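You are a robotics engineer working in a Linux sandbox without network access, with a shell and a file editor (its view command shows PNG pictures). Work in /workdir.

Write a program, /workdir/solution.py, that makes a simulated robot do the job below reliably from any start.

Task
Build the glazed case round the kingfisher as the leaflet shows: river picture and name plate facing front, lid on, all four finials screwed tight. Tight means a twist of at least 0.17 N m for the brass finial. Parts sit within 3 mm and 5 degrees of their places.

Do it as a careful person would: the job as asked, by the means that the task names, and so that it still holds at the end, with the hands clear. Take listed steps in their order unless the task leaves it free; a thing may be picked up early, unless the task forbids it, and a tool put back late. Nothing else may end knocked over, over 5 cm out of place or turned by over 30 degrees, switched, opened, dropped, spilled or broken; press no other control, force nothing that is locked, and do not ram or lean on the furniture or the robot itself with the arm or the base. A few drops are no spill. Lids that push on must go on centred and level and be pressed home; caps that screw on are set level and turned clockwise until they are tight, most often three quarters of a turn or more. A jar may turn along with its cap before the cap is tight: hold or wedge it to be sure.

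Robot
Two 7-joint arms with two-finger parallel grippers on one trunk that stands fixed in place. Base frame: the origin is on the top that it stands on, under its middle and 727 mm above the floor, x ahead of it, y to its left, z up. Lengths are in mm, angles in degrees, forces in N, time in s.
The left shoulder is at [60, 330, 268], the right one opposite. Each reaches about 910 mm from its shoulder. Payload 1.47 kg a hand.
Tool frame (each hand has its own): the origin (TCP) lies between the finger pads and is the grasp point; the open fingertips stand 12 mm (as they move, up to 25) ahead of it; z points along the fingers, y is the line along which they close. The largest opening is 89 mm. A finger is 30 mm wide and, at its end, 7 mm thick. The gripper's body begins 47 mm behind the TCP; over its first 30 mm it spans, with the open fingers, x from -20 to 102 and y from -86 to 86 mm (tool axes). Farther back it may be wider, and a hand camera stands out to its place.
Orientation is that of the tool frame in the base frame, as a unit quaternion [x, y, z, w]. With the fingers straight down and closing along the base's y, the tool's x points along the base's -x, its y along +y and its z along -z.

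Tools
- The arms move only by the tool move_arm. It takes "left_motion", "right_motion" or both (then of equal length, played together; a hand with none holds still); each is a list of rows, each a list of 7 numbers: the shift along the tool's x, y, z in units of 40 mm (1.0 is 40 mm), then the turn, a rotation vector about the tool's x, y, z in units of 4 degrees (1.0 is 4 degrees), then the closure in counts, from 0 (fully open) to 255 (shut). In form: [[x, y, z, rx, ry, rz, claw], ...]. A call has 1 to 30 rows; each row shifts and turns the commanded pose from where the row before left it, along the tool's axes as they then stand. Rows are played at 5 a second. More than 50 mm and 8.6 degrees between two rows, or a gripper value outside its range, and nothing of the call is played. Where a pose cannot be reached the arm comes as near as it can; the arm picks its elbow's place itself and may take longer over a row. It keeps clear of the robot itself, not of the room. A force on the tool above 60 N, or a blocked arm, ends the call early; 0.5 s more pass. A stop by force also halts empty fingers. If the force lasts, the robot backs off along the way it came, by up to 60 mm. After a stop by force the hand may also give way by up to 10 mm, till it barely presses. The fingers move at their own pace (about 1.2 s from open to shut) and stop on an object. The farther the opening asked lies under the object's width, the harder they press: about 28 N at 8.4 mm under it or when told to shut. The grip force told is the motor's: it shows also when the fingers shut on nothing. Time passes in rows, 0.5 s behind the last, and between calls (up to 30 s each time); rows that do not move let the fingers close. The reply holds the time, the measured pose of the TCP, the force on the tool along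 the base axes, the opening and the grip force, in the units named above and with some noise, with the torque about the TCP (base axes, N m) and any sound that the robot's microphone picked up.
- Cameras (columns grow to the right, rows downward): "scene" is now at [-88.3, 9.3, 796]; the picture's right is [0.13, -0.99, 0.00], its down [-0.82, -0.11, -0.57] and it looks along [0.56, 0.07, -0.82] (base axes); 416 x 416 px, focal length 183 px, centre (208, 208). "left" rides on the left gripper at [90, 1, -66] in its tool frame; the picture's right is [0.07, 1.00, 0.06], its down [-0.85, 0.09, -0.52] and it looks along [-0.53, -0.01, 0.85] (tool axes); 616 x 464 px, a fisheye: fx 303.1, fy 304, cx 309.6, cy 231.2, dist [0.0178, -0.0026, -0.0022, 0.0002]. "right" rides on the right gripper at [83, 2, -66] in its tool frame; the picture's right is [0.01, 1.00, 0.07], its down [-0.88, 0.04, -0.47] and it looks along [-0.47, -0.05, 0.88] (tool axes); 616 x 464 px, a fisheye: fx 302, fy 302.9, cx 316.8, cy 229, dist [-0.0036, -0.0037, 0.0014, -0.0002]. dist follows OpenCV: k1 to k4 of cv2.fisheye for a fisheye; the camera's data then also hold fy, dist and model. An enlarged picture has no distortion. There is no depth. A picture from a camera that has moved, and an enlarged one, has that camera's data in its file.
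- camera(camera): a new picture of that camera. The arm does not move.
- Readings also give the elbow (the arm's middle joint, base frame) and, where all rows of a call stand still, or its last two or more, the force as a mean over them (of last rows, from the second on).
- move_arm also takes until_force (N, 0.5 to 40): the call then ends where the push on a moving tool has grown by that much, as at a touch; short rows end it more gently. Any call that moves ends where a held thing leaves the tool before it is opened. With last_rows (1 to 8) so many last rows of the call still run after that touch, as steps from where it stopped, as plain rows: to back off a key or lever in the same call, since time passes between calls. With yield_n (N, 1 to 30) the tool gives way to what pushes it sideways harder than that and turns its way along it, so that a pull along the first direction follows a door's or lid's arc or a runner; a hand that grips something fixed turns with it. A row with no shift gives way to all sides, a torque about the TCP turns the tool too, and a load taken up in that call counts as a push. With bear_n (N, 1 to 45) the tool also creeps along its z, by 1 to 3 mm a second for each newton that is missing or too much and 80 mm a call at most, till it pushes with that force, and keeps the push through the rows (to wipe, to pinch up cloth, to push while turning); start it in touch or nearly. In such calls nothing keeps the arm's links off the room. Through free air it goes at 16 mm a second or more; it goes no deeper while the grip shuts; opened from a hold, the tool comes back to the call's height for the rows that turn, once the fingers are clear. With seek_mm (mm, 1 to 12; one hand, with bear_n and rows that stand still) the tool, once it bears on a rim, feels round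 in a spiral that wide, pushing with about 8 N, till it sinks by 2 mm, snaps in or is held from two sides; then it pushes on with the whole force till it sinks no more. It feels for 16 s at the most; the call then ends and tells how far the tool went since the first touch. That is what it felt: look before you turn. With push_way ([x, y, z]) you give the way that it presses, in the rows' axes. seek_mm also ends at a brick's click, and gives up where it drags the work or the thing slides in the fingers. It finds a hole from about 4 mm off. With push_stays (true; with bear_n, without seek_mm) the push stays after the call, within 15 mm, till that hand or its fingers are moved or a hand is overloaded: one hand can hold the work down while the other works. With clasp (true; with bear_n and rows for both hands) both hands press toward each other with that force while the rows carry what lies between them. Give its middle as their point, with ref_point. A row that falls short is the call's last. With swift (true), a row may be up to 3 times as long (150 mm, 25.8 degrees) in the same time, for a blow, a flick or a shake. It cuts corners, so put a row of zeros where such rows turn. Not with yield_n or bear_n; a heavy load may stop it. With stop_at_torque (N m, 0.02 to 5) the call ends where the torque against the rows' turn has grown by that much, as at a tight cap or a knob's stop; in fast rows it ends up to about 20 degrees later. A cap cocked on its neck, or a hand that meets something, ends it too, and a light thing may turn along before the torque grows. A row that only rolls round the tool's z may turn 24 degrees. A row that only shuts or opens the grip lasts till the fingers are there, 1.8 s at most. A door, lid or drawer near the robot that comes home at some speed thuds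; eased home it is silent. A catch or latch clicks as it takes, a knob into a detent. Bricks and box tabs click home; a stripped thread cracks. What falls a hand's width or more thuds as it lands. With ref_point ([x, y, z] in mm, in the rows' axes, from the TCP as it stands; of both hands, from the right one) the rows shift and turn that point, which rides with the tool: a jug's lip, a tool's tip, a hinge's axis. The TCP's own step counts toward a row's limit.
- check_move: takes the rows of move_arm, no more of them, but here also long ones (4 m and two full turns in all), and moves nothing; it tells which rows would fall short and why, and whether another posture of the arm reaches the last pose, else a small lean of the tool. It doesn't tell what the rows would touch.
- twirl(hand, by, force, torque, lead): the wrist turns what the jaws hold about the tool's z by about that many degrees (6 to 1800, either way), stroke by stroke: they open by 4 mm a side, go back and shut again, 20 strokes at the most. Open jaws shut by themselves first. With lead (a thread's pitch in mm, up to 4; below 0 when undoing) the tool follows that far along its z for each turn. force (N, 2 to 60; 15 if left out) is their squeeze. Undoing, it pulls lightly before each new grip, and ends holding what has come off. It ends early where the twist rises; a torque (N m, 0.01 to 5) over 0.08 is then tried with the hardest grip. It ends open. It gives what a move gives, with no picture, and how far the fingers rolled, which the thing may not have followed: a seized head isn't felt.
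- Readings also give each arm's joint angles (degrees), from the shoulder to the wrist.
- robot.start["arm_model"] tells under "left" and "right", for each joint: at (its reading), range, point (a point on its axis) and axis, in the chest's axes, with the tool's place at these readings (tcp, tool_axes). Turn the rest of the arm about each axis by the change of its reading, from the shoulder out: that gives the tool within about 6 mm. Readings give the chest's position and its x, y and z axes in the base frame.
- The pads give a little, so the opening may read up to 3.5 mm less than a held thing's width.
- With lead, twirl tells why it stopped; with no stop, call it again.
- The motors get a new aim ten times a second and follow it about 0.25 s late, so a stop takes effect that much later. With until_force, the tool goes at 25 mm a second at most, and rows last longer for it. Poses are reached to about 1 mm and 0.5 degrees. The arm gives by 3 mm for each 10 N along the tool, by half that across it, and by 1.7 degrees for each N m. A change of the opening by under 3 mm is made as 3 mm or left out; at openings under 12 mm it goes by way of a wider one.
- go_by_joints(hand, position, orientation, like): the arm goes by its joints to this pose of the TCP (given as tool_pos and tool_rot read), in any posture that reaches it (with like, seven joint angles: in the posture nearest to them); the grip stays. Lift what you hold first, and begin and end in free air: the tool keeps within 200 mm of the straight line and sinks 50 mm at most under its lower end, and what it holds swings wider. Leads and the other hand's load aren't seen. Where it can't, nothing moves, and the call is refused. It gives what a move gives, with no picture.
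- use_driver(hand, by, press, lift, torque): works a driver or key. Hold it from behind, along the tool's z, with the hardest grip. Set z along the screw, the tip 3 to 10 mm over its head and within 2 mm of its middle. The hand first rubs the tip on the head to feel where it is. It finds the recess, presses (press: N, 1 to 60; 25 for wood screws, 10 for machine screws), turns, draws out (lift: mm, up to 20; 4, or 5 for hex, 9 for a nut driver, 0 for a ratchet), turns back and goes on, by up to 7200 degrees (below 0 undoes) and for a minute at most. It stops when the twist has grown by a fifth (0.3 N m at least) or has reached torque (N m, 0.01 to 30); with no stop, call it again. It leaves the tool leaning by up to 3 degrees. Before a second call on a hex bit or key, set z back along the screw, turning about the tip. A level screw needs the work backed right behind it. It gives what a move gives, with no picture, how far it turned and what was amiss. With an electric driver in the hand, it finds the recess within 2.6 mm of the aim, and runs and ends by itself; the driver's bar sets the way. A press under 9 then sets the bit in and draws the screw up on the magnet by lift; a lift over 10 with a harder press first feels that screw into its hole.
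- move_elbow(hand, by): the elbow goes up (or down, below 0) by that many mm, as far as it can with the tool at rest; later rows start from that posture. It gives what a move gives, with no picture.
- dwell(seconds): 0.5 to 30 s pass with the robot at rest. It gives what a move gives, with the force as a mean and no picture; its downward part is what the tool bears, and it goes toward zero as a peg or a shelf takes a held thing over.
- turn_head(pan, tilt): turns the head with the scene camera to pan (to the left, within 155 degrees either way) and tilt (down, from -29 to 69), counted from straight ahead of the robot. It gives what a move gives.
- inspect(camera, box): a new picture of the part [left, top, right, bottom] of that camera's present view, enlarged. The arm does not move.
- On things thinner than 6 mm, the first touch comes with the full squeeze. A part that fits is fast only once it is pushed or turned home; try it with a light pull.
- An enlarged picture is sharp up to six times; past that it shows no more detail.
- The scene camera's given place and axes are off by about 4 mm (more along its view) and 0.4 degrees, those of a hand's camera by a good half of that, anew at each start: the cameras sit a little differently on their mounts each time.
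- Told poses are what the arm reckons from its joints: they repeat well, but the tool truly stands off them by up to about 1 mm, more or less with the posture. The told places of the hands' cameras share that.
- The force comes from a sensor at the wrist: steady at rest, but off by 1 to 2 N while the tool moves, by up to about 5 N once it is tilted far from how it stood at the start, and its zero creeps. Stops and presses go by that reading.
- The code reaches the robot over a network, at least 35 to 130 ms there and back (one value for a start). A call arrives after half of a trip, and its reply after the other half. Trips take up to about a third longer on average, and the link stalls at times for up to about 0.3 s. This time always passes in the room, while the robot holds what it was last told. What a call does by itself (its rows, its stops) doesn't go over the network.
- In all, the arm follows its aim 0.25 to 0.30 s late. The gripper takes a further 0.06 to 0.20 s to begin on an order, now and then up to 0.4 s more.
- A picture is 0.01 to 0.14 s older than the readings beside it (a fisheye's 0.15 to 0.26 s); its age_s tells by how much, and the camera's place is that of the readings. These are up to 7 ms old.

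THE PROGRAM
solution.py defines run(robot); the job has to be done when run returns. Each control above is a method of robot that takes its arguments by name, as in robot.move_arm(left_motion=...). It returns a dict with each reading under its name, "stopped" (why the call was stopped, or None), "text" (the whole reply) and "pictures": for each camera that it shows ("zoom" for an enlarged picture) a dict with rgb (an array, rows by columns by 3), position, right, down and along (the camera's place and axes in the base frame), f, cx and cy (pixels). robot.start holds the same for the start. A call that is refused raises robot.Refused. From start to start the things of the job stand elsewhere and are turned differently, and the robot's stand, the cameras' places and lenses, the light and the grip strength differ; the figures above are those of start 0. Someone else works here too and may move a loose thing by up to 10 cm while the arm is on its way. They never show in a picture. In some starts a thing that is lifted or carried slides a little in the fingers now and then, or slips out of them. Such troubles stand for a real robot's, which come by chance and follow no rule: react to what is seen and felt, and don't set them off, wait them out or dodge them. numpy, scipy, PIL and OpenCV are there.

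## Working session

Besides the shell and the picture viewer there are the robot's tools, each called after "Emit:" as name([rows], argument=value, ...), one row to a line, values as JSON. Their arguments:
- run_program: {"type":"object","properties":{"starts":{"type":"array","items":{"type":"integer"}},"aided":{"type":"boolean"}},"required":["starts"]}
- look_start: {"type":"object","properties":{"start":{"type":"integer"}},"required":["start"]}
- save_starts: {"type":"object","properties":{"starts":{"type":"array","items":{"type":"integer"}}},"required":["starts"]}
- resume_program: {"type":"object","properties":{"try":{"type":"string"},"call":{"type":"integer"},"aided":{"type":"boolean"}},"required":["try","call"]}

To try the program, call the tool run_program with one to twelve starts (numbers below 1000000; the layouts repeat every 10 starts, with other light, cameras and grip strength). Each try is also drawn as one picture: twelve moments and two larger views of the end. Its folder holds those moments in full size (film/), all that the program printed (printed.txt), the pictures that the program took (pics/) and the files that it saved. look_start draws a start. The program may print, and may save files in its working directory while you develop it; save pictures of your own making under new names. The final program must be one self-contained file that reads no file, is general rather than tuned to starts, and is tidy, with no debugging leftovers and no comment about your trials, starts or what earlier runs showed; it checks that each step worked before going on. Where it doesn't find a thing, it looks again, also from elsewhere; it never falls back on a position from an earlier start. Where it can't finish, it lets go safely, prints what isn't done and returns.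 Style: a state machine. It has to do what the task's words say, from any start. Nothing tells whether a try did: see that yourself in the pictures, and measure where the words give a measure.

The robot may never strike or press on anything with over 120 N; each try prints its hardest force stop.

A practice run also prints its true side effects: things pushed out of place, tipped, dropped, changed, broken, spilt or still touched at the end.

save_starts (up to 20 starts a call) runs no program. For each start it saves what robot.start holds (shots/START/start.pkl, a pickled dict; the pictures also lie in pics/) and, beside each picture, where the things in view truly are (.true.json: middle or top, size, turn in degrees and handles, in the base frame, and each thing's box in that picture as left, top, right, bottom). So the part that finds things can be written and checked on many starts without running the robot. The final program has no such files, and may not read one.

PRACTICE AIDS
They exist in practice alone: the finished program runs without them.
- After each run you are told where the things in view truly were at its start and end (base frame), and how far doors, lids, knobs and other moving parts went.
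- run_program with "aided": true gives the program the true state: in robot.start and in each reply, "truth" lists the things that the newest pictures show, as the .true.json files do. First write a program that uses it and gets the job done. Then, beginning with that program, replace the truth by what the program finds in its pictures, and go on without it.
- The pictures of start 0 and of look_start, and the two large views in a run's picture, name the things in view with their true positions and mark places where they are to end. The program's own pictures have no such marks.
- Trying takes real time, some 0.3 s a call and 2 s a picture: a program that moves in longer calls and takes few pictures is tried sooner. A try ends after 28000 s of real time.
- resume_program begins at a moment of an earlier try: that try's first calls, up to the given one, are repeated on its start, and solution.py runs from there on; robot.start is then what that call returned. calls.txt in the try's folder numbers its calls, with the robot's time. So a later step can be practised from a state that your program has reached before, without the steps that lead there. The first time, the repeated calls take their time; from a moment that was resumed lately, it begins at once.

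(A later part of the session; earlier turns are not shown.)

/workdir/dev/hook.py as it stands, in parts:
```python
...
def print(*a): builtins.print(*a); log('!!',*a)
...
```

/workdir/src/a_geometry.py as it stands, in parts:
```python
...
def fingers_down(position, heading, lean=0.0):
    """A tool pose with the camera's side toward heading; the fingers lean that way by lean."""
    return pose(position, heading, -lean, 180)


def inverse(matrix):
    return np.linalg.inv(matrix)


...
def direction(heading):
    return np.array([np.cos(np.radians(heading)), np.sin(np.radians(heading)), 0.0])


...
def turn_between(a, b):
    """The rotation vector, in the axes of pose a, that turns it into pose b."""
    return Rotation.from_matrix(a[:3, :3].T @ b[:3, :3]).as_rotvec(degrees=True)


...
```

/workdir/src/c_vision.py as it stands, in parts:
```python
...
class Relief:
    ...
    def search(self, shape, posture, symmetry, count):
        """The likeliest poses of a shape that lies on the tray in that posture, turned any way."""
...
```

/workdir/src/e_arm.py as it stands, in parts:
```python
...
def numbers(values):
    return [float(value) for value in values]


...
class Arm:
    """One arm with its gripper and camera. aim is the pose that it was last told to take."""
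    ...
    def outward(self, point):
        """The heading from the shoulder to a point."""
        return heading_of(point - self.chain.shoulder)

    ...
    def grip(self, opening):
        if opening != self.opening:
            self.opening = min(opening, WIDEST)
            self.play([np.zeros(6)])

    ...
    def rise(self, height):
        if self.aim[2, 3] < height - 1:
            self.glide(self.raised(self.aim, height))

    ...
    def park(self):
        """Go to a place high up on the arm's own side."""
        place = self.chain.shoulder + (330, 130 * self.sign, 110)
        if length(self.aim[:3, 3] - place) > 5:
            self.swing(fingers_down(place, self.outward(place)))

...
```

```bash
cd /workdir && cat src/f_plan.py src/g_job.py
```

```text
# ---------------------------------------------------------------------------------- planning

TRANSIT = 290.0     # the least height of the TCP over the tray on the way between two places


@dataclass
class Plan:
    """How one part gets to its seat."""
    arm: Arm
    part: Part
    grasp: np.ndarray       # the tool's pose in the part's frame
    seat: np.ndarray        # the part's pose in the case's frame
    home: np.ndarray        # where the part was taken from


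def opening_for(kind):
    return kind.width + 12


def lifted(bench, arm, kind, place, grasp):
    """The tool pose right over that place, high enough for the part in hand to pass over the case."""
    tool = place @ grasp
    hang = tool[2, 3] - apply(place, kind.shape.corners)[:, 2].min()
    rise = UP * (bench.floor + max(TRANSIT, ROD_TIP * bench.scale + 28 + hang) - tool[2, 3])
    return arm.stretched(shifted(tool, rise), place[:3, 3] + rise)


def plan_part(bench, arms, parts, seat):
    """Choose among the parts, the arms and the grasps those that leave the hand the most room."""
    kind, plans = parts[0].kind, []
    turns = [pose(yaw=yaw) for yaw in range(0, 360, kind.symmetry)]

    def best_turns(place, grasp, obstacles, stroke):
        """For each arm that reaches there: the cost and the best of the part's like poses."""
        options = collections.defaultdict(list)
        for turned in (place @ turn for turn in turns):
            room = clearance(turned @ grasp, opening_for(kind), obstacles)
            for arm in arms if room > 0 else ():
                way = (turned @ grasp, shifted(turned @ grasp, stroke * UP), lifted(bench, arm, kind, turned, grasp))
                joints = [arm.chain.solve(tool) for tool in way]
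                if all(angles is not None and abs(angles[6]) < 160 for angles in joints):
                    strain = abs(joints[0][6]) / 100 + max(60 - joints[1][3], 0) / 4
                    options[arm].append((60 / (room + 1) + strain, turned))
        return {arm: min(found, key=lambda option: option[0]) for arm, found in options.items()}

    clouds = {part: bench.obstacles(but=part) for part in parts}
    for grasp in kind.grasps:
        puts = best_turns(bench.case @ seat, grasp, clouds[parts[0]], kind.entry + 25)
        for part in parts if puts else ():
            for arm, (cost, place) in best_turns(part.place, grasp, clouds[part], 40).items():
                if arm in puts:
                    across = arm.sign * (place[1, 3] - bench.case[1, 3]) < 0
                    cost += puts[arm][0] + (180 - tilt_of(grasp)) / 8 + length(grasp[:2, 3]) / 12 + 2 * across
                    plans.append((cost, Plan(arm, part, grasp, inverse(bench.case) @ puts[arm][1], place)))
    if not plans:
        raise Setback(f"no hand can take the {kind.name} to its place")
    return min(plans, key=lambda plan: plan[0])[1]


def plan_watch(arm, part, point):
    """The pose from which an arm best sees the part in the other hand, and the point under it; or None."""
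    worker, options = arm.other, []
    bones, back = worker.bones(worker.read("joint angles")), inverse(worker.tool)
    skin = apply(back @ part.place, part.kind.shape.skin[::3])
    for heading, distance in itertools.product(range(50, 171, 10), (340, 400)):
        tool = arm.vantage(point, arm.sign * heading, 76, distance)
        joints = arm.chain.solve(tool)
        if joints is not None and length(arm.bones(joints)[:, None] - bones).min() > 190:
            eye = apply(back @ tool, arm.mount[:3, 3])
            shown = 1 - hand_shape(round(worker.width)).hides(skin, eye).mean()
            options.append((np.sqrt(shown) * (0.5 + min(abs(unit(eye)[1]), 0.8)) - distance / 4000, tool))
    return max(options, key=lambda option: option[0], default=(0, None))[1]


# ---------------------------------------------------------------------------------- the job

class Job:
    """A state machine: each state is a method that does one step, checks it and returns the next state."""

    SETBACKS = 5        # allowed for each part

    def __init__(self, robot):
        self.readings = dict(robot.start)
        self.arms = [Arm(robot, side, self.readings) for side in ("left", "right")]
        self.arms[1].other, self.arms[0].other = self.arms
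        self.bench = self.plan = None
        self.guesses = self.guess_plinth()
        self.surveys = 0
        self.setbacks = collections.Counter()

    def run(self):
        state = self.wake
        while state:
            try:
                state = state()
            except Setback as setback:
                print(f"{state.__name__}: {setback}")
                built = sum(part.seat is not None for part in self.bench.parts) if self.bench else -1
                self.setbacks[built] += 1
                state = self.recover if self.setbacks[built] <= self.SETBACKS else self.give_up

    # ------------------------------------------------------------------------------ states

    def wake(self):
        """Get both hands up and out of the way."""
        for arm in self.arms:
            arm.rise(TRANSIT + 30)
            arm.park()
        return self.survey if self.bench else self.find_plinth

    def find_plinth(self):
        """Look at the plinth from all sides, which tells its place and size and each camera's errors."""
        rough, results = next(self.guesses, None), []
        if rough is None:
            return self.give_up
        scale = USUAL_SCALE
        for arm in self.arms:
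            shape = plinth_shape(scale)
            poses = arm.orbit(apply(rough, 70 * UP), 7, (0, 22, 42), (250, 400), 235)
            views = arm.tour(poses, apply(rough, shape.corners))
            result = measure_plinth(views, rough, scale)
            if result is None:
                raise Setback("the plinth is not where the scene camera saw it")
            arm.correction, rough, scale = arm.correction @ result[0], *result[1:]
            beside = np.array(list(itertools.product((-145, -130, 130, 145), range(-60, 100, 10), [0])))
            arm.grey = arm.grey + tint_at(views, apply(rough, beside * scale), [(shape, rough)])
            results.append((rough[:3, 3], rough[:3, 0], scale))
        position, axis, scale = (np.mean(values, axis=0) for values in zip(*results))
        for arm, result in zip(self.arms, results):
            arm.bias = position - result[0]
            arm.aim = shifted(arm.aim, arm.bias)
        self.bench = Bench(pose(position, heading_of(axis)), scale)
        return self.survey

    def survey(self):
        """Look over both ends of the tray, from new places each time, and find all loose parts."""
        bench, reliefs = self.bench, []
        slant, distance = ((22, 370), (12, 420), (30, 400))[self.surveys % 3]
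        self.surveys += 1
        for arm, tray in zip(self.arms, sorted(bench.trays, key=lambda tray: -tray[1, 3])):
            poses = arm.orbit(apply(tray, 40 * UP), 4, [slant], [distance], bench.floor + 235)
            reliefs.append(Relief(arm.tour(poses, apply(tray, box(130, 140, 0, 90))), tray, 190))
        bench.parts = [part for part in bench.parts if part.seat is not None]
        bench.discover([relief for relief in reliefs if relief.views])
        return self.choose

    def choose(self):
        """Plan the leaflet's next step."""
        bench = self.bench
        for kind in bench.kinds:
            for seat in bench.free_seats(kind):
                if not bench.loose(kind):
                    raise Setback(f"no {kind.name} is to be seen")
                self.plan = plan_part(bench, self.arms, bench.loose(kind), seat)
                self.plan.part.place = self.plan.home
                return self.approach
        return self.finish

    def approach(self):
        """Bring the open hand over the part, and see on the way that the part is still there."""
        plan, bench = self.plan, self.bench
        arm, part, kind = plan.arm, plan.part, plan.part.kind
        arm.other.park()
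        arm.grip(opening_for(kind))
        arm.swing(arm.raised(part.place @ plan.grasp, bench.floor + TRANSIT))
        for _ in range(2):
            view = arm.look(apply(part.place, kind.shape.corners), 15)
            part.place, score = bench.examine([view], kind, part.place, part, (3, 3, 0.4, 0.5, 0.5, 2))
            if score < FOUND:
                raise Setback(f"the {kind.name} is not where it was")
            tool = part.place @ plan.grasp
            arm.glide(arm.raised(tool, apply(part.place, kind.shape.corners)[:, 2].max() + 40))
        plan.home = part.place
        return self.pick

    def pick(self):
        plan = self.plan
        arm, part, kind = plan.arm, plan.part, plan.part.kind
        if arm.glide(part.place @ plan.grasp, touch=6):
            raise Setback(f"the hand met something on its way to the {kind.name}")
        arm.trim(part.place @ plan.grasp)
        arm.grip(0)
        if not kind.width - 4 < arm.width < kind.width + 3 or not arm.holding:
            arm.grip(opening_for(kind))
            raise Setback(f"the fingers missed the {kind.name}")
        arm.glide(shifted(arm.aim, 25 * part.place[:3, 2]), speed=40)
        return self.carry

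    def carry(self):
        """Take the part over its seat, and bring the other hand's camera beside it."""
        plan, bench = self.plan, self.bench
        arm, part = plan.arm, plan.part
        target = lifted(bench, arm, part.kind, bench.case @ plan.seat, plan.grasp)
        arm.rise(target[2, 3])
        arm.swing(target)
        part.place = arm.tool @ inverse(plan.grasp)
        watch = plan_watch(arm.other, part, at_height(part.place, bench.floor + 225)[:3, 3])
        if watch is not None:
            arm.other.swing(watch)
        return self.align

    def align(self):
        """Measure how the part sits in the hand, and hold it right over its seat."""
        plan, kind = self.plan, self.plan.part.kind
        for height, doubt in ((18, 1.0), (5, 0.4)):
            self.gauge(doubt)
            plan.arm.glide(self.seated_tool(kind.entry + height))
        return self.insert

    def insert(self):
        """Lower the part by touch; where it meets a rim, try again a little to the side."""
        plan = self.plan
        arm, kind = plan.arm, plan.part.kind
        for x, y in ((0, 0), (1, 0), (-1, 0), (0, 1.2), (0, -1.2), (2, 0), (-2, 0)):
            side = arm.aim[:3, :2] @ (x, y) * (1, 1, 0)
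            above = shifted(self.seated_tool(kind.entry + 4), side)
            arm.glide(above)
            arm.trim(above)
            inside = max(kind.entry - 14, kind.thread - 3)
            arm.glide(at_height(arm.aim, self.seated_tool(inside)[2, 3]), speed=12, touch=4)
            if self.height() < kind.entry - min(0.5 * (kind.entry - kind.thread), 7):
                break
            arm.rise(above[2, 3])
        else:
            raise Setback(f"the {kind.name} does not find its way in")
        for force in (8, 16):
            if self.height() > kind.thread + 0.5:
                arm.glide(at_height(arm.aim, self.seated_tool(kind.thread - 3)[2, 3]), touch=force)
        if self.height() > kind.thread + 1.5:
            raise Setback(f"the {kind.name} sticks {self.height():.0f} mm over its seat")
        return self.screw if kind.thread else self.release

    def screw(self):
        """Turn the finial till it is tight."""
        plan, arm = self.plan, self.plan.arm
        heading = heading_of(plan.grasp[:, 1]) + 90
        upright = pose(yaw=heading) @ plan.part.kind.grasps[0]
        if length(turn_between(plan.grasp, upright)) > 1.5 or length((plan.grasp - upright)[:3, 3]) > 1.5:
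            height, plan.grasp = self.height(), upright
            arm.grip(opening_for(plan.part.kind))
            arm.glide(self.seated_tool(height), speed=30)
            arm.trim(self.seated_tool(height))
        for _ in range(5):
            arm.opening = opening_for(self.plan.part.kind)
            stopped = arm.call("twirl", hand=arm.side, by=720, lead=1.0, torque=TIGHT, force=20)
            arm.aim, arm.opening = arm.tool, arm.width
            if stopped and "torque asked for" in stopped:
                return self.release
        raise Setback("the finial does not get tight")

    def release(self):
        plan = self.plan
        plan.arm.grip(opening_for(plan.part.kind))
        plan.part.place = self.bench.case @ plan.seat
        plan.arm.glide(shifted(plan.arm.aim, 20 * UP), speed=50)
        plan.arm.rise(self.bench.floor + TRANSIT)
        return self.verify

    def verify(self):
        """See that the part sits where it belongs."""
        plan, bench = self.plan, self.bench
        part, kind = plan.part, plan.part.kind
        views = self.look_on()
        seat = bench.case @ plan.seat
        part.place, support = refine(views, kind.shape, seat, (1.5, 1.5, 3, 1, 1, 2), 5, bench.solids(part), kind.slack)
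        miss = length(part.place[:3, 3] - seat[:3, 3])
        if support < 0.8 * FOUND or miss > 3 or tilt_of(part.place) > 5:
            raise Setback(f"the {kind.name} does not sit in its place")
        part.seat = plan.seat
        return self.choose

    def finish(self):
        for arm in self.arms:
            arm.park()
        print("The case is built and all four finials are tight.")

    def recover(self):
        """Back off; go on with the part if it is still in the hand, else look for all parts anew."""
        if self.plan:
            arm = self.plan.arm
            arm.glide(shifted(arm.aim, 20 * UP), speed=40)
            if arm.holding:
                return self.carry
        return self.wake

    def give_up(self):
        """Put back what a hand holds, get clear and tell what is left to do."""
        with contextlib.suppress(Setback):
            if self.plan and self.plan.arm.holding:
                self.put_back()
        with contextlib.suppress(Setback):
            self.wake()
        kinds = self.bench.kinds if self.bench else ()
        left = [f"{kind.name} x {len(self.bench.free_seats(kind))}" for kind in kinds if self.bench.free_seats(kind)]
        print("Not done:", ", ".join(left) or "the plinth was not found")

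    # ------------------------------------------------------------------------------ helpers

    def guess_plinth(self):
        """Poses where the scene camera sees something like the plinth, turning the head when they run out."""
        arm = self.arms[0]
        for pan in (0, 35, -35):
            arm.call("turn_head", pan=pan, tilt=55)
            arm.call("inspect", camera="scene", box=[133, 133, 283, 283])
            picture = self.readings["pictures"]["zoom"]
            view = View(picture, camera_pose(picture))
            middle = view.eye - view.camera[:3, 2] * view.eye[2] / view.camera[2, 2]
            yield from Relief([view], pose(middle), 350, 3).search(plinth_shape(USUAL_SCALE), pose(), 360, 2)

    def seated_tool(self, height):
        """The tool pose that holds the part so high over its seat."""
        return shifted(self.bench.case @ self.plan.seat @ self.plan.grasp, height * UP)

    def height(self):
        """How high over its seat the part in hand is."""
        return self.plan.arm.tool[2, 3] - self.seated_tool(0)[2, 3]

    def look_on(self):
        """Views of the part and the case from both hands, made to agree on the case."""
        bench, arm, part = self.bench, self.plan.arm, self.plan.part
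        corners = apply(part.place, part.kind.shape.corners)
        scene = np.r_[corners, apply(bench.case, bench.plinth.corners)]
        views = [arm.look(scene), arm.other.look(scene), arm.other.look(corners, 20)]
        bench.follow_case(views)
        return views

    def gauge(self, doubt):
        """Measure where the part sits in the hand."""
        plan, bench = self.plan, self.bench
        arm, part, kind = plan.arm, plan.part, plan.part.kind
        if not arm.holding:
            raise Setback(f"the {kind.name} slipped out of the fingers")
        part.place = arm.tool @ inverse(plan.grasp)
        views = self.look_on()
        for size in (doubt, 3.0):
            spread = np.array([4 * size, 0.8, 4 * size, *kind.wobble]) * (1, 1, 1, 1, size, 1)
            place, support = refine(views, kind.shape, part.place, spread, 10 * size, bench.solids(part), kind.slack,
                                    arm.tool @ pose(12 * UP))
            if support > FOUND:
                part.place, plan.grasp = place, inverse(place) @ arm.tool
                return
        raise Setback(f"the {kind.name} cannot be made out in the hand")

    def put_back(self):
        plan, arm = self.plan, self.plan.arm
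        target = lifted(self.bench, arm, plan.part.kind, plan.home, plan.grasp)
        arm.other.park()
        arm.rise(target[2, 3])
        arm.swing(target)
        arm.glide(shifted(plan.home @ plan.grasp, 30 * UP))
        arm.glide(shifted(plan.home @ plan.grasp, -2 * UP), touch=4)
        arm.grip(opening_for(plan.part.kind))


def run(robot):
    Job(robot).run()
```

```bash
cd /workdir && cat dev/hook.py dev/rec.py
```

```text
# ======== development harness
import pickle,time,traceback,builtins
np.set_printoptions(precision=1,suppress=True,linewidth=200)
class H: job=None; views=[]; fits=[]; t0=time.time(); calls=0; state=''; f=None; snaps=[]; truth={}
def log(*a):
    builtins.print(*a,file=H.f,flush=True)
def print(*a): builtins.print(*a); log('!!',*a)
def sname(sh):
    b=H.job.bench
    if b:
        if sh is b.plinth: return 'plinth'
        for k in b.kinds:
            if sh is k.shape: return k.name
            if sh is k.stand: return 'stand '+k.name
    return getattr(sh,'hand',None)
_hs=hand_shape
def hand_shape(o):
    s=_hs(o); s.hand=o; return s
_call=Arm.call
def call(self,control,**kw):
    H.calls+=1
    try: r=_call(self,control,**kw)
    finally:
        if control in('move_arm','twirl') or (control=='go_by_joints' and self.readings.get('stopped')):
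            b=H.job.bench; T=self.tool; p=T[:3,3] if b is None else apply(inverse(b.case),T[:3,3])
            t=self.readings['text']; extra=' | '.join(l for l in t.split('\n') if l.startswith(('stopped','fingers rolled','sound','heard','note')))
            log('    #%d %s %s P'%(H.calls,self.side[0],control[:4]),p,'F',self.read('ft_force'),'w',self.width,kw.get('until_force',''),extra.replace('the force on the tool changed by as much as was asked; the commanded pose now lies on the row\'s line, as far along as the tool got','touch')[:260])
        T=self.readings.get('truth')
        for t in (T['things'] if isinstance(T,dict) else T) or []:
            k=(t['name'],tuple(np.round(t['centre'])),t.get('tilt'))
            if k not in H.truth: H.truth[k]=(H.calls,t)
    return r
Arm.call=call
_look=Arm.look
def look(self,*a,**k):
    v=_look(self,*a,**k); p=self.readings['pictures']['zoom']; v.id=len(H.views)
    H.views.append(dict(jpg=cv2.imencode('.jpg',np.asarray(p['rgb'])[...,::-1],[1,96,cv2.IMWRITE_JPEG_SAMPLING_FACTOR,cv2.IMWRITE_JPEG_SAMPLING_FACTOR_444])[1],f=p['f'],cx=p['cx'],cy=p['cy'],camera=v.camera,grey=v.grey,source=v.source,screens=[(sname(s),P) for s,P in v.screens],call=H.calls,state=H.state,truth=self.readings.get('truth')))
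    return v
Arm.look=look
_refine=refine
def refine(views,shape,place,spread,reach,screens=(),slack=.2,pivot=None):
    Q,q=_refine(views,shape,place,spread,reach,screens,slack,pivot); n=sname(shape)
    if n and H.state not in('survey','find_plinth'):
        H.fits.append(dict(views=[(v.id,v.camera) for v in views],name=n,place=place,spread=spread,reach=reach,screens=[(sname(s),P) for s,P in screens],slack=slack,pivot=pivot,Q=Q,q=q,state=H.state))
        F=pose(apply(place,shape.middle),heading_of(H.job.bench.case[:,0])) if pivot is None else pivot; D=inverse(F)@Q@inverse(place)@F
        log('  fit%d %s v%s q %.2f'%(len(H.fits)-1,n,[v.id for v in views],q),D[:3,3],turn_between(pose(),D))
    return Q,q
def wrap(name):
    f=getattr(Job,name)
    def g(self):
        H.state=name; p=self.plan
        log('%s %s #%d t %.0f real %.0f'%(name.upper(),p.part.kind.name if p and name!='choose' else '',H.calls,self.readings['time'],time.time()-H.t0))
        if self.bench and name in('choose','recover','screw','insert'):
            b=self.bench; H.snaps.append(dict(state=name,call=H.calls,case=b.case,scale=b.scale,trays=b.trays,parts=[(q.kind.name,q.place,q.seat) for q in b.parts],stands=[(sname(s),P) for s,P in b.stands],
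                arms=[(a.bias,a.correction,a.grey,a.aim,a.opening) for a in self.arms],plan=p and p.part in b.parts and (p.arm.side,b.parts.index(p.part),p.grasp,p.seat,p.home)))
        if name=='screw' and not SCREW: p.seat=shifted(p.seat,UP*p.part.kind.thread*.999); p.part.kind.seats[[length((s-p.seat)[:2,3])<1 for s in p.part.kind.seats].index(True)]=p.seat; return self.release
        r=f(self); p=self.plan
        if name=='find_plinth' and self.bench: log('  scale %.4f'%self.bench.scale,self.bench.case[:3,3],[a.bias for a in self.arms],[np.round(a.grey,2).tolist() for a in self.arms])
        if name=='survey': log('  ',[(q.kind.name[:3],*np.round(apply(inverse(self.bench.case),q.place[:3,3])[:2]).astype(int).tolist()) for q in self.bench.loose()])
        if name=='choose' and r==self.approach: log('  plan',p.arm.side,p.part.kind.name,'lean %.0f'%(180-tilt_of(p.grasp)),'room %.1f %.1f'%tuple(clearance(P@p.grasp,opening_for(p.part.kind),self.bench.obstacles(p.part)) for P in(p.home,self.bench.case@p.seat)),p.seat[:3,3])
        if name=='insert': log('  height %.1f'%self.height())
        return r
    g.__name__=name; setattr(Job,name,g)
for n in 'wake find_plinth survey choose approach pick carry align insert screw release verify finish recover give_up'.split(): wrap(n)
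def run(robot):
    H.f=open('log.txt','w'); H.views=[];H.fits=[];H.snaps=[];H.truth={};H.calls=0;H.t0=time.time()
    try:
        H.job=Job(robot); H.job.run()
    except Exception: print(traceback.format_exc()[-900:])
    finally:
        pickle.dump(dict(views=H.views,fits=H.fits,snaps=H.snaps,truth=list(H.truth.values()),scale=H.job.bench and H.job.bench.scale,start={k:v for k,v in robot.start.items()}),open('rec.pkl','wb'))
        print('sim %.0f real %.0f'%(H.job.readings['time'],time.time()-H.t0))
exec(open('dev/lib.py').read())
class Rec:
    def __init__(self,name):
        self.__dict__.update(pickle.load(open(glob.glob(f'runs/{name}*/rec.pkl')[0],'rb')))
        self.K={k.name:k for k in part_kinds(self.scale or .95)}; self.plinth=plinth_shape(self.scale or .95)
    def shape(self,n): return hand_shape(n) if not isinstance(n,str) else self.plinth if n=='plinth' else self.K[n[6:]].stand if n.startswith('stand') else self.K[n].shape
    def scr(self,S): return [(self.shape(n),P) for n,P in S]
    def view(self,i,camera=None):
        r=self.views[i]; v=View(dict(r,rgb=cv2.imdecode(r['jpg'],1)[...,::-1]),r['camera'],self.scr(r['screens']),r['grey'],r['source']); v.id=i
        if camera is not None: v.move(camera@inverse(v.camera))
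        return v
    def args(self,i):
        f=self.fits[i]; return dict(views=[self.view(*a) for a in f['views']],shape=self.shape(f['name']),place=f['place'],spread=f['spread'],reach=f['reach'],screens=self.scr(f['screens']),slack=f['slack'],pivot=f['pivot'])
    def ov(self,i,crop=True,size=450,Q=None):
        a=self.args(i); return [overlay(v,[(a['shape'],self.fits[i]['Q'] if Q is None else Q)],a['screens'],crop,size) for v in a['views']]
    def job(self,k):
        S=self.snaps[k]; J=Job(type('R',(),dict(start=self.start))); B=J.bench=Bench(S['case'],S['scale']); B.kinds=list(self.K.values()); B.plinth=self.plinth; B.trays=S['trays']
        B.parts=[Part(self.K[n],P,s) for n,P,s in S['parts']]; B.stands=self.scr(S['stands'])
        for a,x in zip(J.arms,S['arms']): a.bias,a.correction,a.grey,a.aim,a.opening=x
        if S['plan']: side,i,g,seat,home=S['plan']; J.plan=Plan(J.arms[side=='right'],B.parts[i],g,seat,home)
        return J
```

```bash
cd /workdir && cat dev/lib.py && ls runs | tail -8 && for s in 31 39; do echo == $s; head -c 3500 runs/012_start$s*/log.txt; done
```

```text
import sys,pickle,glob,time,os
import numpy as np, cv2
from PIL import Image
np.set_printoptions(precision=2,suppress=True,linewidth=170)
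for f in sorted(glob.glob('/workdir/src/[a-y]_*.py')): exec(compile(open(f).read(),f,'exec'))
def overlay(v,items,screens=(),crop=None,size=500):
    im=np.clip(v.image*255,0,255).astype(np.uint8); P=[]
    for shape,place in items:
        t=Track(v,shape,place,1.5,screens)
        if len(t.points): P.append((t.pixels,t.normals,(t.weights*np.exp(-.5*(t.offsets/np.hypot(.2,.6/t.zoom)[:,None])**2)).max(1)))
    o=np.zeros(2);w=616
    if crop and P:
        A=np.vstack([p[0] for p in P]); w=int(min(616,(A.max(0)-A.min(0)).max()*1.15+20)); o=np.clip((A.max(0)+A.min(0))/2-w/2,0,616-w).astype(int)
    o=o.astype(int);k=size/w; im=cv2.resize(im[o[1]:o[1]+w,o[0]:o[0]+w],(size,size),interpolation=cv2.INTER_CUBIC if k>1 else cv2.INTER_AREA)
    for px,n,g in P:
        for p,q in zip(px,g): cv2.circle(im,tuple(int(round(c*16)) for c in (p-o+.5)*k-.5),12,(0,255,0) if q>.3 else (255,0,255),-1,cv2.LINE_AA,4)
    return im
def show(ims,cols,f='pics/m.png'):
    h=max(i.shape[0] for i in ims);w=max(i.shape[1] for i in ims); M=np.zeros((h*((len(ims)+cols-1)//cols),w*cols,3),np.uint8)
    for k,i in enumerate(ims): M[k//cols*h:k//cols*h+i.shape[0],k%cols*w:k%cols*w+i.shape[1]]=i
    Image.fromarray(M).save(f)
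CAL=pickle.load(open('/workdir/dev/cal7.pkl','rb'))
def old(f,h,cal=True):
    """exploration picture as a View in design units, plinth frame, z=0 on the tray"""
    p,_,l=pickle.load(open(f,'rb')); x=CAL[h]
    T=np.eye(4);T[:3,:3]=Rotation.from_quat(l[h+'_tool_rot']).as_matrix();T[:3,3]=l[h+'_tool_pos']
    C=np.eye(4);C[:3,:3]=np.c_[p['right'],p['down'],p['along']];C[:3,3]=p['position']
    if not cal: return View(p,C)
    C[:3,:3]=Rotation.from_rotvec(T[:3,:3]@np.radians(x[3:6])).as_matrix()@C[:3,:3]; C[:3,3]+=T[:3,:3]@x[:3]
    K=inverse(pose(x[6:9],x[9])); C=K@C;T=K@T
    for M in(C,T): M[:3,3]=M[:3,3]/.928+UP*38
    return View(p,C)
011_start20
011_start21
011_start26
011_start29
012_start30
012_start31
012_start32
012_start39
== 31
WAKE  #0 t 0 real 0
    #1 l move P [436.5 154.7 319.8] F [-0.3  0.1  0. ] w 88.7  
    #3 r move P [ 549.6 -330.1  320. ] F [-0.2 -0.1 -0.1] w 88.7  
FIND_PLINTH  #4 t 10 real 8
  scale 0.9553 [446.9   1.4   3.1] [array([ 0.2,  0.2, -0.5]), array([-0.2, -0.2,  0.5])] [[0.03, -0.13], [0.01, -0.13]]
SURVEY  #50 t 72 real 81
   [('lid', 259, 125), ('bac', -239, 158), ('wid', -201, 86), ('nar', -350, 86), ('nar', -350, 9), ('pil', -258, -13), ('pil', -191, 5), ('pil', -178, -44), ('pil', -224, -57), ('nam', -345, -74), ('peb', 335, -66), ('kin', 192, -66), ('ree', 268, -66), ('fin', 286, -9), ('fin', 205, 1), ('fin', 340, 1), ('fin', 168, -4)]
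CHOOSE  #76 t 114 real 137
  plan left name plate lean 0 room 13.3 7.1 [ -0.  -73.7  27.9]
APPROACH name plate #76 t 114 real 138
    #77 l move P [228.2 401.8 374.8] F [0.1 0.1 0. ] w 16.7  
  fit0 name plate v[22] q 0.83 [-0.1 -0.1  0. ] [ 0.1  0.2 -1. ]
    #81 l move P [-344.2  -71.5  233.8] F [0.  0.1 0.3] w 16.7  
!! approach: the arm fell short
RECOVER name plate #81 t 132 real 154
    #82 l move P [-345.   -70.9  253.7] F [ 0.  -0.2  0.3] w 16.7  
WAKE name plate #82 t 134 real 156
    #83 l move P [-344.5  -71.   316.1] F [-0.3  0.   0. ] w 16.7  
SURVEY name plate #84 t 138 real 160
   [('lid', 259, 125), ('bac', -240, 158), ('wid', -202, 85), ('nar', -350, 85), ('nar', -350, 9), ('pil', -257, -13), ('pil', -223, -57), ('pil', -190, 5), ('pil', -176, -45), ('nam', -344, -71), ('peb', 334, -67), ('kin', 192, -67), ('fin', 205, 0), ('fin', 167, -5), ('fin', 286, -10), ('fin', 340, 1)]
CHOOSE  #110 t 176 real 213
  plan left name plate lean 0 room 20.0 7.1 [ -0.  -73.7  27.9]
APPROACH name plate #110 t 176 real 213
  fit1 name plate v[31] q 0.97 [-0.5 -0.6  0. ] [-0.1 -0.   0.4]
    #114 l move P [-344.6  -72.9  224.6] F [ 0.1 -0.4 -0.1] w 16.7  
!! approach: the arm fell short
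RECOVER name plate #114 t 191 real 227
    #115 l move P [-344.3  -72.7  244.8] F [ 0.  -0.3 -0.3] w 16.7  
WAKE name plate #115 t 192 real 228
    #116 l move P [-344.4  -72.5  316.8] F [-0.3 -0.3  0.2] w 16.7  
SURVEY name plate #117 t 196 real 232
   [('lid', 259, 125), ('bac', -239, 158), ('wid', -201, 85), ('nar', -350, 86), ('nar', -349, 9), ('pil', -257, -14), ('pil', -190, 5), ('pil', -177, -45), ('pil', -223, -57), ('nam', -345, -73), ('peb', 335, -66), ('kin', 192, -67), ('ree', 268, -66), ('fin', 168, -4), ('fin', 205, 1), ('fin', 286, -10), ('fin', 340, 1)]
CHOOSE  #143 t 234 real 287
  plan left name plate lean 0 room 14.8 7.1 [ -0.  -73.7  27.9]
APPROACH name plate #143 t 234 real 287
  fit2 name plate v[40] q 0.93 [0.1 0.1 0. ] [ 0.2  0.1 -0.1]
    #147 l move P [-345.3  -71.7  231.9] F [0.  0.1 0.1] w 16.7  
!! approach: the arm fell short
RECOVER name plate #147 t 252 real 303
    #148 l move P [-345.1  -71.4  252.2] F [ 0.1 -0.3 -0.2] w 16.7  
WAKE name plate #148 t 253 real 304
    #149 l move P [-344.3  -71.7  317.3] F [-0.1 -0.2  0.1] w 16.7  
SURVEY name plate #150 t 258 real 309
   [('lid', 259, 125), ('bac', -239, 158), ('wid', -201, 86), ('nar', -350, 86), ('nar', -350, 9), ('pil', -258, -13), ('pil', -190, 5), ('pil', -178, -44), ('pil', -224, -57), ('nam', -345, -72), ('peb', 335, -67), ('kin', 192, -66), ('ree', 268, -66), ('fin', 205, 1), ('fin', 286, -10), ('fin', 340, 1), ('fin', 167, -4)]
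CHOOSE  #176 t 298 real 363
  plan left name plate lean 0 room 18.3 7.1 [ -0.  -73.7  27.9]
APPROACH name plate #176 t 298 real 364
  fit3 name plate v[49] q 0.96 [ 0.3 -0.1  0. ] [ 0.1  0.  -0.3]
    #1== 39
WAKE  #0 t 0 real 0
FIND_PLINTH  #2 t 7 real 6
  scale 0.9304 [530.8 125.4   0.8] [array([-0.3, -0.4, -0.1]), array([0.3, 0.4, 0.1])] [[0.03, -0.14], [0.05, -0.14]]
SURVEY  #48 t 69 real 76
   [('lid', 251, 121), ('bac', -232, 154), ('wid', -195, 83), ('nar', -339, 84), ('nar', -341, 10), ('pil', -261, -59), ('pil', -232, 5), ('pil', -181, -10), ('pil', -192, -56), ('nam', -335, -68), ('peb', 326, -66), ('kin', 186, -66), ('ree', 261, -65), ('fin', 274, 10), ('fin', 216, 9), ('fin', 148, -12), ('fin', 332, 10)]
CHOOSE  #74 t 111 real 129
  plan right name plate lean 0 room 17.2 6.8 [  0.  -71.7  27.2]
APPROACH name plate #74 t 111 real 129
    #75 r move P [-602.7   -1.6  377.3] F [ 0.2  0.4 -0.2] w 17.3  
  fit0 name plate v[22] q 0.96 [0.  0.3 0. ] [-0.1 -0.2  0.1]
    #79 r move P [-345.9  -70.    69.7] F [ 0.1  0.3 -0.3] w 17.3  
  fit1 name plate v[23] q 0.97 [0.4 0.6 0.1] [ 0.  -0.1  0.1]
    #82 r move P [-345.   -69.6   70. ] F [ 0.2  0.1 -0.4] w 17.3  
PICK name plate #82 t 131 real 147
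    #83 r move P [-344.9  -70.    41.5] F [ 0.2  0.4 -0.1] w 17.3 6 
    #84 r move P [-345.1  -69.7   40.9] F [0.4 0.4 0. ] w 4.8  
    #85 r move P [-345.1  -70.3   66.3] F [ 0.1  0.2 -0.4] w 4.8  
CARRY name plate #85 t 136 real 155
    #86 r move P [-345.8  -70.2  289.8] F [ 0.   0.3 -0.6] w 4.8  
ALIGN name plate #88 t 146 real 170
  fit2 plinth v[24, 25, 26] q 0.83 [-0.2  0.2 -0.4] [-0.   0.1 -0.1]
  fit3 plinth v[24] q 0.85 [ 0.2 -0.  -0.6] [ 0.  0. -0.]
  fit4 plinth v[25, 26] q 0.92 [0.  0.7 0.2] [-0.   0.1  0.1]
  fit5 name plate v[24, 25, 26] q 0.79 [-0.5 -0.2 -0.2] [ 0.1  4.5 -0.3]
    #94 r move P [ 12.5 -72.5  92.2] F [0.3 0.6 0.3] w 4.8  
  fit6 plinth v[27, 28, 29] q 0.85 [ 0.1  0.2 -0.3] [-0.1  0.1  0. ]
  fit7 plinth v[27] q 0.88 [ 0.4 -0.1 -0.2] [-0.   0.1 -0. ]
  fit8 plinth v[28, 29] q 0.91 [0.2 0.7 0.3] [-0.   0.1  0.1]
  fit9 name plate v[27, 28, 29] q 0.84 [-0.6 -1.3  1.3] [-0.7  0.3  0. ]
    #99 r move P [ 11.1 -70.5  77.2] F [0.2 0.4 0.1] w 4.8  
INSERT name plate #99 t 154 real 188
    #100 r move P [ 11.7 -70.8  77.1] F [ 0.1  0.3 -0.1] w 4.8  
    #101 r move P [ 11.5 -70.7  76.8] F [0.  0.4 0.2] w 4.8  
    #102 r move P [ 11.5 -70.7  76.8] F [ 0.1  0.3 -0.1] w 4.8  
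!! insert: the arm fell short
RECOVER name plate #102 t 157 real 192
    #103 r move P [ 10.2 -70.2  96.4] F [0.4 0.5 0.1] w 4.8  
CARRY name plate #103 t 159 real 195
    #104 r move P [  5.9 -68.2 290. ] F [ 0.5  0.3 -0.5] w 4.8  
ALIGN name plate #106 t 163 real 201
  fit10 plinth v[30, 31, 32] q 0.82 [ 0.1 -0.1 -0.4] [-0.   0.1 -0.1]
  fit11 plinth v[30] q 0.86 [ 0.4 -0.1 -0.5] [-0.  0.  0.]
  fit12 plinth v[31, 32] q 0.92 [0.  0.8 0.2] [0.  0.1 0.1]
  fit13 name plate v[30, 31, 32] q 0.84 [-0.1  0.  -0.1] [ 0.  -0.2 -0.2]
    #112 r move P [ 10.9 -71.7  90.2] F [ 0.3  0.5 -0.2] w 4.8  
  fit14 plinth v[33, 34, 35] q 0.85 [ 0.2  0.3 -0.4] [-0.1  0.1  0.1]
  fit15 plinth v[33] q 0.92 [ 0.5 -0.3 -0.2] [-0.   0.1 -0. ]
  fit16 plinth v[34, 35] q 0.92 [0.1 0.7 0.2] [-0.   0.1  0.1]
  fit17 name plate v[33, 34, 35] q 0.85 [-0.1 -0.1 -0.4] [-0.5  0.1 -0. ]
    #117 r move P [ 11.1 -72.   90.9] F [ 0.3  0.5 -0.2] w 4.8  
!! align: the arm fell short
RECOVER name plate #117 t 171 real 219
    #118 r move P [  9.8 -70.4 109.8] F [ 0.3  0.5 -0.2] w 4.8  
CARRY name plate #118 t 173 real 221
    #119 r move P [  4.5 -67.2 290.4] F [ 0.2  0.5 -0.4] w 4.8  
ALIGN name plate #121 t 183 real 236
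  fit18 plinth v[36, 37, 38] q 0.82 [ 0.2 -0.3  0.1] [-0.1  0.  -0.1
```

View /workdir/start0/pics/000_scene.png

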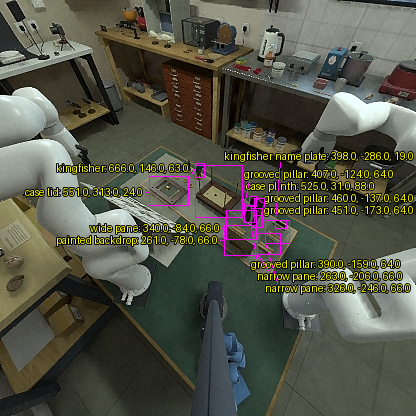

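```bash
cd /workdir && sed -n '78,86p' runs/012_start31/calls.txt | cut -c1-250; sed -n '100,108p' runs/012_start39/calls.txt | cut -c1-250; cat > solution.py <<'E'
def run(robot):
    s=robot.start
    h='left' if s['left_width']<50 else 'right'
    for k in s:
        if 'joint' in k or 'elbow' in k or 'tool_pos' in k: print(k,s[k])
    r=robot.check_move(**{h+'_motion':[[0,0,.5,0,0,0,255 if s[h+'_width']<8 else 200]]*(10 if h=='left' else 3)})
    print(r['text']); print({k:v for k,v in r.items() if k not in('text','pictures')})
E
```

```text
78 129.1 s go_by_joints
79 130.2 s dwell
80 130.3 s inspect
81 132.3 s move_arm
82 133.5 s move_arm
83 134.7 s move_arm
84 137.5 s go_by_joints
85 140.7 s go_by_joints
86 141.9 s dwell
100 155.1 s move_arm
101 155.9 s move_arm
102 157.1 s move_arm
103 158.9 s move_arm
104 160.9 s move_arm
105 161.8 s go_by_joints
106 163.1 s go_by_joints
107 164.3 s dwell
108 164.4 s inspect
```

Emit:
resume_program(try="012_start31", call=80)

```text
start 31: the program ran to its end; ended at 130 s after 1 calls; force stops 0; side effects: none; picture: runs/013_start31/film.png
truly, at the start (base frame, mm): case plinth middle [451.0, -5.0, 92.0], turned 37.0 degrees; grooved pillar middle [331.0, -140.0, 67.0], turned 130.0 degrees; grooved pillar middle [302.0, -178.0, 67.0], turned -144.0 degrees; grooved pillar middle [291.0, -109.0, 67.0], turned 124.0 degrees; grooved pillar middle [248.0, -163.0, 67.0], turned -15.0 degrees; painted backdrop middle [159.0, -13.0, 69.0], turned 37.0 degrees; narrow pane middle [114.0, -137.0, 69.0], turned 37.0 degrees; narrow pane middle [160.0, -198.0, 69.0], turned 37.0 degrees; wide pane middle [232.0, -48.0, 69.0], turned 37.0 degrees; kingfisher middle [629.0, 54.0, 66.0], turned 37.0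 degrees; reed tuft middle [701.0, 109.0, 56.0], turned -52.0 degrees; river pebble middle [755.0, 149.0, 22.0], turned -162.0 degrees; kingfisher name plate middle [214.0, -263.0, 21.0], turned -145.0 degrees; case lid middle [579.0, 256.0, 26.0], turned 37.0 degrees; brass finial middle [584.0, 98.0, 16.0], turned -129.0 degrees; brass finial middle [611.0, 125.0, 16.0], turned -34.0 degrees
truly, at the end (base frame, mm): case plinth middle [451.0, -5.0, 92.0], turned 37.0 degrees; grooved pillar middle [331.0, -140.0, 67.0], turned 130.0 degrees; grooved pillar middle [302.0, -178.0, 67.0], turned -144.0 degrees; grooved pillar middle [291.0, -109.0, 67.0], turned 124.0 degrees; grooved pillar middle [248.0, -163.0, 67.0], turned -15.0 degrees; painted backdrop middle [159.0, -13.0, 69.0], turned 37.0 degrees; narrow pane middle [114.0, -137.0, 69.0], turned 37.0 degrees; narrow pane middle [160.0, -198.0, 69.0], turned 37.0 degrees; wide pane middle [232.0, -48.0, 69.0], turned 37.0 degrees; kingfisher middle [629.0, 54.0, 66.0], turned 37.0 degrees; reed tuft middle [701.0, 109.0, 56.0], turned -52.0 degrees; river pebble middle [755.0, 149.0, 22.0], turned -162.0 degrees; kingfisher name plate middle [214.0, -263.0, 21.0], turned -145.0 degrees; case lid middle [579.0, 256.0, 26.0], turned 37.0 degrees; brass finial middle [584.0, 98.0, 16.0], turned -129.0 degrees; brass finial middle [611.0, 125.0, 16.0], turned -34.0 degrees
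left_tool_pos [213.8, -261.6, 293.3]
left_joint angles [73.6, 23.6, 3.0, 76.2, -2.5, 75.7, -67.2]
left_elbow [104.1, 170.2, 515.0]
right_tool_pos [389.6, -459.3, 377.7]
right_joint angles [-20.6, -23.0, -0.5, 114.9, -0.4, 88.3, 0.5]
right_elbow [-1.9, -307.1, 558.0]
left hand would fall short: row 4, 5, 6, 7, 8, 9, 10 (row 4: the arm would meet the other arm; short by 18.0 mm and 0.0 degrees; no clear posture reaches the last pose from here; it does with the tool turned by [-15.0, 2.0, -1.0] degrees about the base axes)
{'stopped': None, 'left hand would fall short': 'row 4, 5, 6, 7, 8, 9, 10 (row 4: the arm would meet the other arm; short by 18.0 mm and 0.0 degrees; no clear posture reaches the last pose from here; it does with the tool turned by [-15.0, 2.0, -1.0] degrees about the base axes)'}
```

Emit:
resume_program(try="012_start39", call=99)

```text
start 39: the program ran to its end; ended at 154 s after 1 calls; force stops 0; side effects: halcyon name is still touched; picture: runs/014_start39/film.png
truly, at the start (base frame, mm): case plinth middle [538.0, 124.0, 87.0], turned 76.0 degrees; grooved pillar middle [540.0, -74.0, 63.0], turned -115.0 degrees; grooved pillar middle [527.0, -143.0, 63.0], turned -13.0 degrees; grooved pillar middle [498.0, -53.0, 63.0], turned -87.0 degrees; grooved pillar middle [471.0, -99.0, 63.0], turned -39.0 degrees; painted backdrop middle [324.0, -63.0, 65.0], turned 76.0 degrees; narrow pane middle [366.0, -184.0, 65.0], turned 76.0 degrees; narrow pane middle [438.0, -201.0, 65.0], turned 76.0 degrees; wide pane middle [400.0, -44.0, 65.0], turned 76.0 degrees; kingfisher middle [635.0, 277.0, 62.0], turned 76.0 degrees; reed tuft middle [656.0, 363.0, 51.0], turned 155.0 degrees; river pebble middle [671.0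, 426.0, 19.0], turned -143.0 degrees; kingfisher name plate middle [519.0, -216.0, 18.0], turned -104.0 degrees; case lid middle [473.0, 398.0, 22.0], turned 76.0 degrees; brass finial middle [578.0, 266.0, 13.0], turned -52.0 degrees; brass finial middle [573.0, 337.0, 13.0], turned 76.0 degrees
truly, at the end (base frame, mm): case plinth middle [538.0, 124.0, 87.0], turned 76.0 degrees; grooved pillar middle [540.0, -74.0, 63.0], turned -115.0 degrees; grooved pillar middle [527.0, -143.0, 63.0], turned -13.0 degrees; grooved pillar middle [498.0, -53.0, 63.0], turned -87.0 degrees; grooved pillar middle [471.0, -99.0, 63.0], turned -39.0 degrees; painted backdrop middle [324.0, -63.0, 65.0], turned 76.0 degrees; narrow pane middle [366.0, -184.0, 65.0], turned 76.0 degrees; narrow pane middle [438.0, -201.0, 65.0], turned 76.0 degrees; wide pane middle [400.0, -44.0, 65.0], turned 76.0 degrees; kingfisher middle [635.0, 277.0, 62.0], turned 76.0 degrees; reed tuft middle [656.0, 363.0, 51.0], turned 155.0 degrees; river pebble middle [671.0, 426.0, 19.0], turned -143.0 degrees; kingfisher name plate middle [598.0, 107.0, 53.0], turned 76.0 degrees; case lid middle [473.0, 398.0, 22.0], turned 76.0 degrees; brass finial middle [578.0, 266.0, 13.0], turned -52.0 degrees; brass finial middle [573.0, 337.0, 13.0], turned 76.0 degrees
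left_tool_pos [389.4, 191.6, 340.2]
left_joint angles [23.4, -62.9, -0.6, 169.5, -8.0, 19.7, -171.1]
left_elbow [-157.1, 424.9, 447.8]
right_tool_pos [601.4, 118.5, 77.8]
right_joint angles [40.2, 72.4, 1.0, 26.7, -3.3, 85.3, -35.0]
right_elbow [285.0, -139.0, 307.0]
right joints allow a turn about the tool's z of [0.0, 0.0]
every row is in reach
{'stopped': None, 'every row is in reach': ''}
```

```bash
cd /workdir && cat src/[a-e]*.py > solution.py && cat >> solution.py <<'E'
import re
def run(robot):
    R=dict(robot.start); arms=[Arm(robot,s,R) for s in('left','right')]
    for a in arms: a.rise(320); a.park()
    def rows(poses):
        out=[]
        for A,B in zip(poses,poses[1:]):
            out.append(numbers([*(inverse(A)@B)[:3,3]/40,*turn_between(A,B)/4,255*(1-30/88.9)]))
        return out
    a=arms[1]; a.grip(30)
    for name,c,frm in(('own',(60,-330),30),('own',(60,-330),60),('other',(60,330),-45),('pole',(30,0),-50),('pole',(30,0),0)):
        for z in(50,150,290):
            line=[]
            for rel in(0,45,90,135,180,-90):
                c3=np.array([*c,z]); d=direction(frm); hd=frm+180+rel
                P=[fingers_down(c3+d*r,hd) for r in range(340,60,-10)]
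                out=a.outward(P[0][:3,3]); rr=(hd-out+180)%360-180
                mid=fingers_down(np.r_[P[0][:2,3],300],out+rr/2)
                t=robot.check_move(right_motion=rows([a.aim,mid]+P))['text']
                m=re.search(r'\(row (\d+): ([^;]*); short by ([\d.]+)',t)
                line.append('%d:%s'%(rel,'-' if not m else '%.0f %s'%(340-10*(int(m[1])-2)+float(m[3]),m[2][-14:])))
            print(name,frm,z,' | '.join(line))
    print(np.array(R['arm_model']['right']['range']).tolist())
E
```

```text
(no output)
```

Emit:
run_program(starts=[31], aided=true)

```text
start 31: the program ran to its end; ended at 18 s after 95 calls; force stops 0; side effects: none; picture: runs/015_start31/film.png
truly, at the start (base frame, mm): case plinth middle [451.0, -5.0, 92.0], turned 37.0 degrees; grooved pillar middle [331.0, -140.0, 67.0], turned 130.0 degrees; grooved pillar middle [302.0, -178.0, 67.0], turned -144.0 degrees; grooved pillar middle [291.0, -109.0, 67.0], turned 124.0 degrees; grooved pillar middle [248.0, -163.0, 67.0], turned -15.0 degrees; painted backdrop middle [159.0, -13.0, 69.0], turned 37.0 degrees; narrow pane middle [114.0, -137.0, 69.0], turned 37.0 degrees; narrow pane middle [160.0, -198.0, 69.0], turned 37.0 degrees; wide pane middle [232.0, -48.0, 69.0], turned 37.0 degrees; kingfisher middle [629.0, 54.0, 66.0], turned 37.0 degrees; reed tuft middle [701.0, 109.0, 56.0], turned -52.0 degrees; river pebble middle [755.0, 149.0, 22.0], turned -162.0 degrees; kingfisher name plate middle [214.0, -263.0, 21.0], turned -145.0 degrees; case lid middle [579.0, 256.0, 26.0], turned 37.0 degrees; brass finial middle [584.0, 98.0, 16.0], turned -129.0 degrees; brass finial middle [611.0, 125.0, 16.0], turned -34.0 degrees
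truly, at the end (base frame, mm): case plinth middle [451.0, -5.0, 92.0], turned 37.0 degrees; grooved pillar middle [331.0, -140.0, 67.0], turned 130.0 degrees; grooved pillar middle [302.0, -178.0, 67.0], turned -144.0 degrees; grooved pillar middle [291.0, -109.0, 67.0], turned 124.0 degrees; grooved pillar middle [248.0, -163.0, 67.0], turned -15.0 degrees; painted backdrop middle [159.0, -13.0, 69.0], turned 37.0 degrees; narrow pane middle [114.0, -137.0, 69.0], turned 37.0 degrees; narrow pane middle [160.0, -198.0, 69.0], turned 37.0 degrees; wide pane middle [232.0, -48.0, 69.0], turned 37.0 degrees; kingfisher middle [629.0, 54.0, 66.0], turned 37.0 degrees; reed tuft middle [701.0, 109.0, 56.0], turned -52.0 degrees; river pebble middle [755.0, 149.0, 22.0], turned -162.0 degrees; kingfisher name plate middle [214.0, -263.0, 21.0], turned -145.0 degrees; case lid middle [579.0, 256.0, 26.0], turned 37.0 degrees; brass finial middle [584.0, 98.0, 16.0], turned -129.0 degrees; brass finial middle [611.0, 125.0, 16.0], turned -34.0 degrees
own 30 50 0:220 e robot's body | 45:189 e robot's body | 90:189 e robot's body | 135:174  the shoulder) | 180:169  the shoulder) | -90:169  the shoulder)
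own 30 150 0:170 e robot's body | 45:130 e robot's body | 90:135 e robot's body | 135:130 e robot's body | 180:126 e robot's body | -90:136 e robot's body
own 30 290 0:90 e robot's body | 45:100 e robot's body | 90:99 e robot's body | 135:96 e robot's body | 180:94 e robot's body | -90:98 e robot's body
own 60 50 0:220 e robot's body | 45:189 e robot's body | 90:189 e robot's body | 135:189 e robot's body | 180:174  the shoulder) | -90:169  the shoulder)
own 60 150 0:170 e robot's body | 45:139 e robot's body | 90:134 e robot's body | 135:119 e robot's body | 180:134 e robot's body | -90:136 e robot's body
own 60 290 0:89 e robot's body | 45:99 e robot's body | 90:99 e robot's body | 135:110 e robot's body | 180:89 e robot's body | -90:98 e robot's body
other -45 50 0:176 e robot's body | 45:163  the other arm | 90:161  the other arm | 135:163  the other arm | 180:162  the other arm | -90:161  the other arm
other -45 150 0:226  the other arm | 45:199  the other arm | 90:175  the other arm | 135:175  the other arm | 180:184  the other arm | -90:174  the other arm
other -45 290 0:202  the other arm | 45:193  the other arm | 90:156  the other arm | 135:174  the other arm | 180:153  the other arm | -90:152  the other arm
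pole -50 50 0:92 e robot's body | 45:- | 90:338  the shoulder) | 135:- | 180:- | -90:74 e robot's body
pole -50 150 0:- | 45:- | 90:- | 135:- | 180:- | -90:-
pole -50 290 0:- | 45:- | 90:- | 135:- | 180:- | -90:-
pole 0 50 0:89 e robot's body | 45:- | 90:- | 135:- | 180:- | -90:-
pole 0 150 0:- | 45:- | 90:- | 135:- | 180:- | -90:-
pole 0 290 0:- | 45:- | 90:- | 135:- | 180:- | -90:-
[[-175.0, 175.0], [-116.0, 118.0], [-175.0, 175.0], [-3.0, 181.0], [-175.0, 175.0], [-95.0, 178.0], [-175.0, 175.0]]
```

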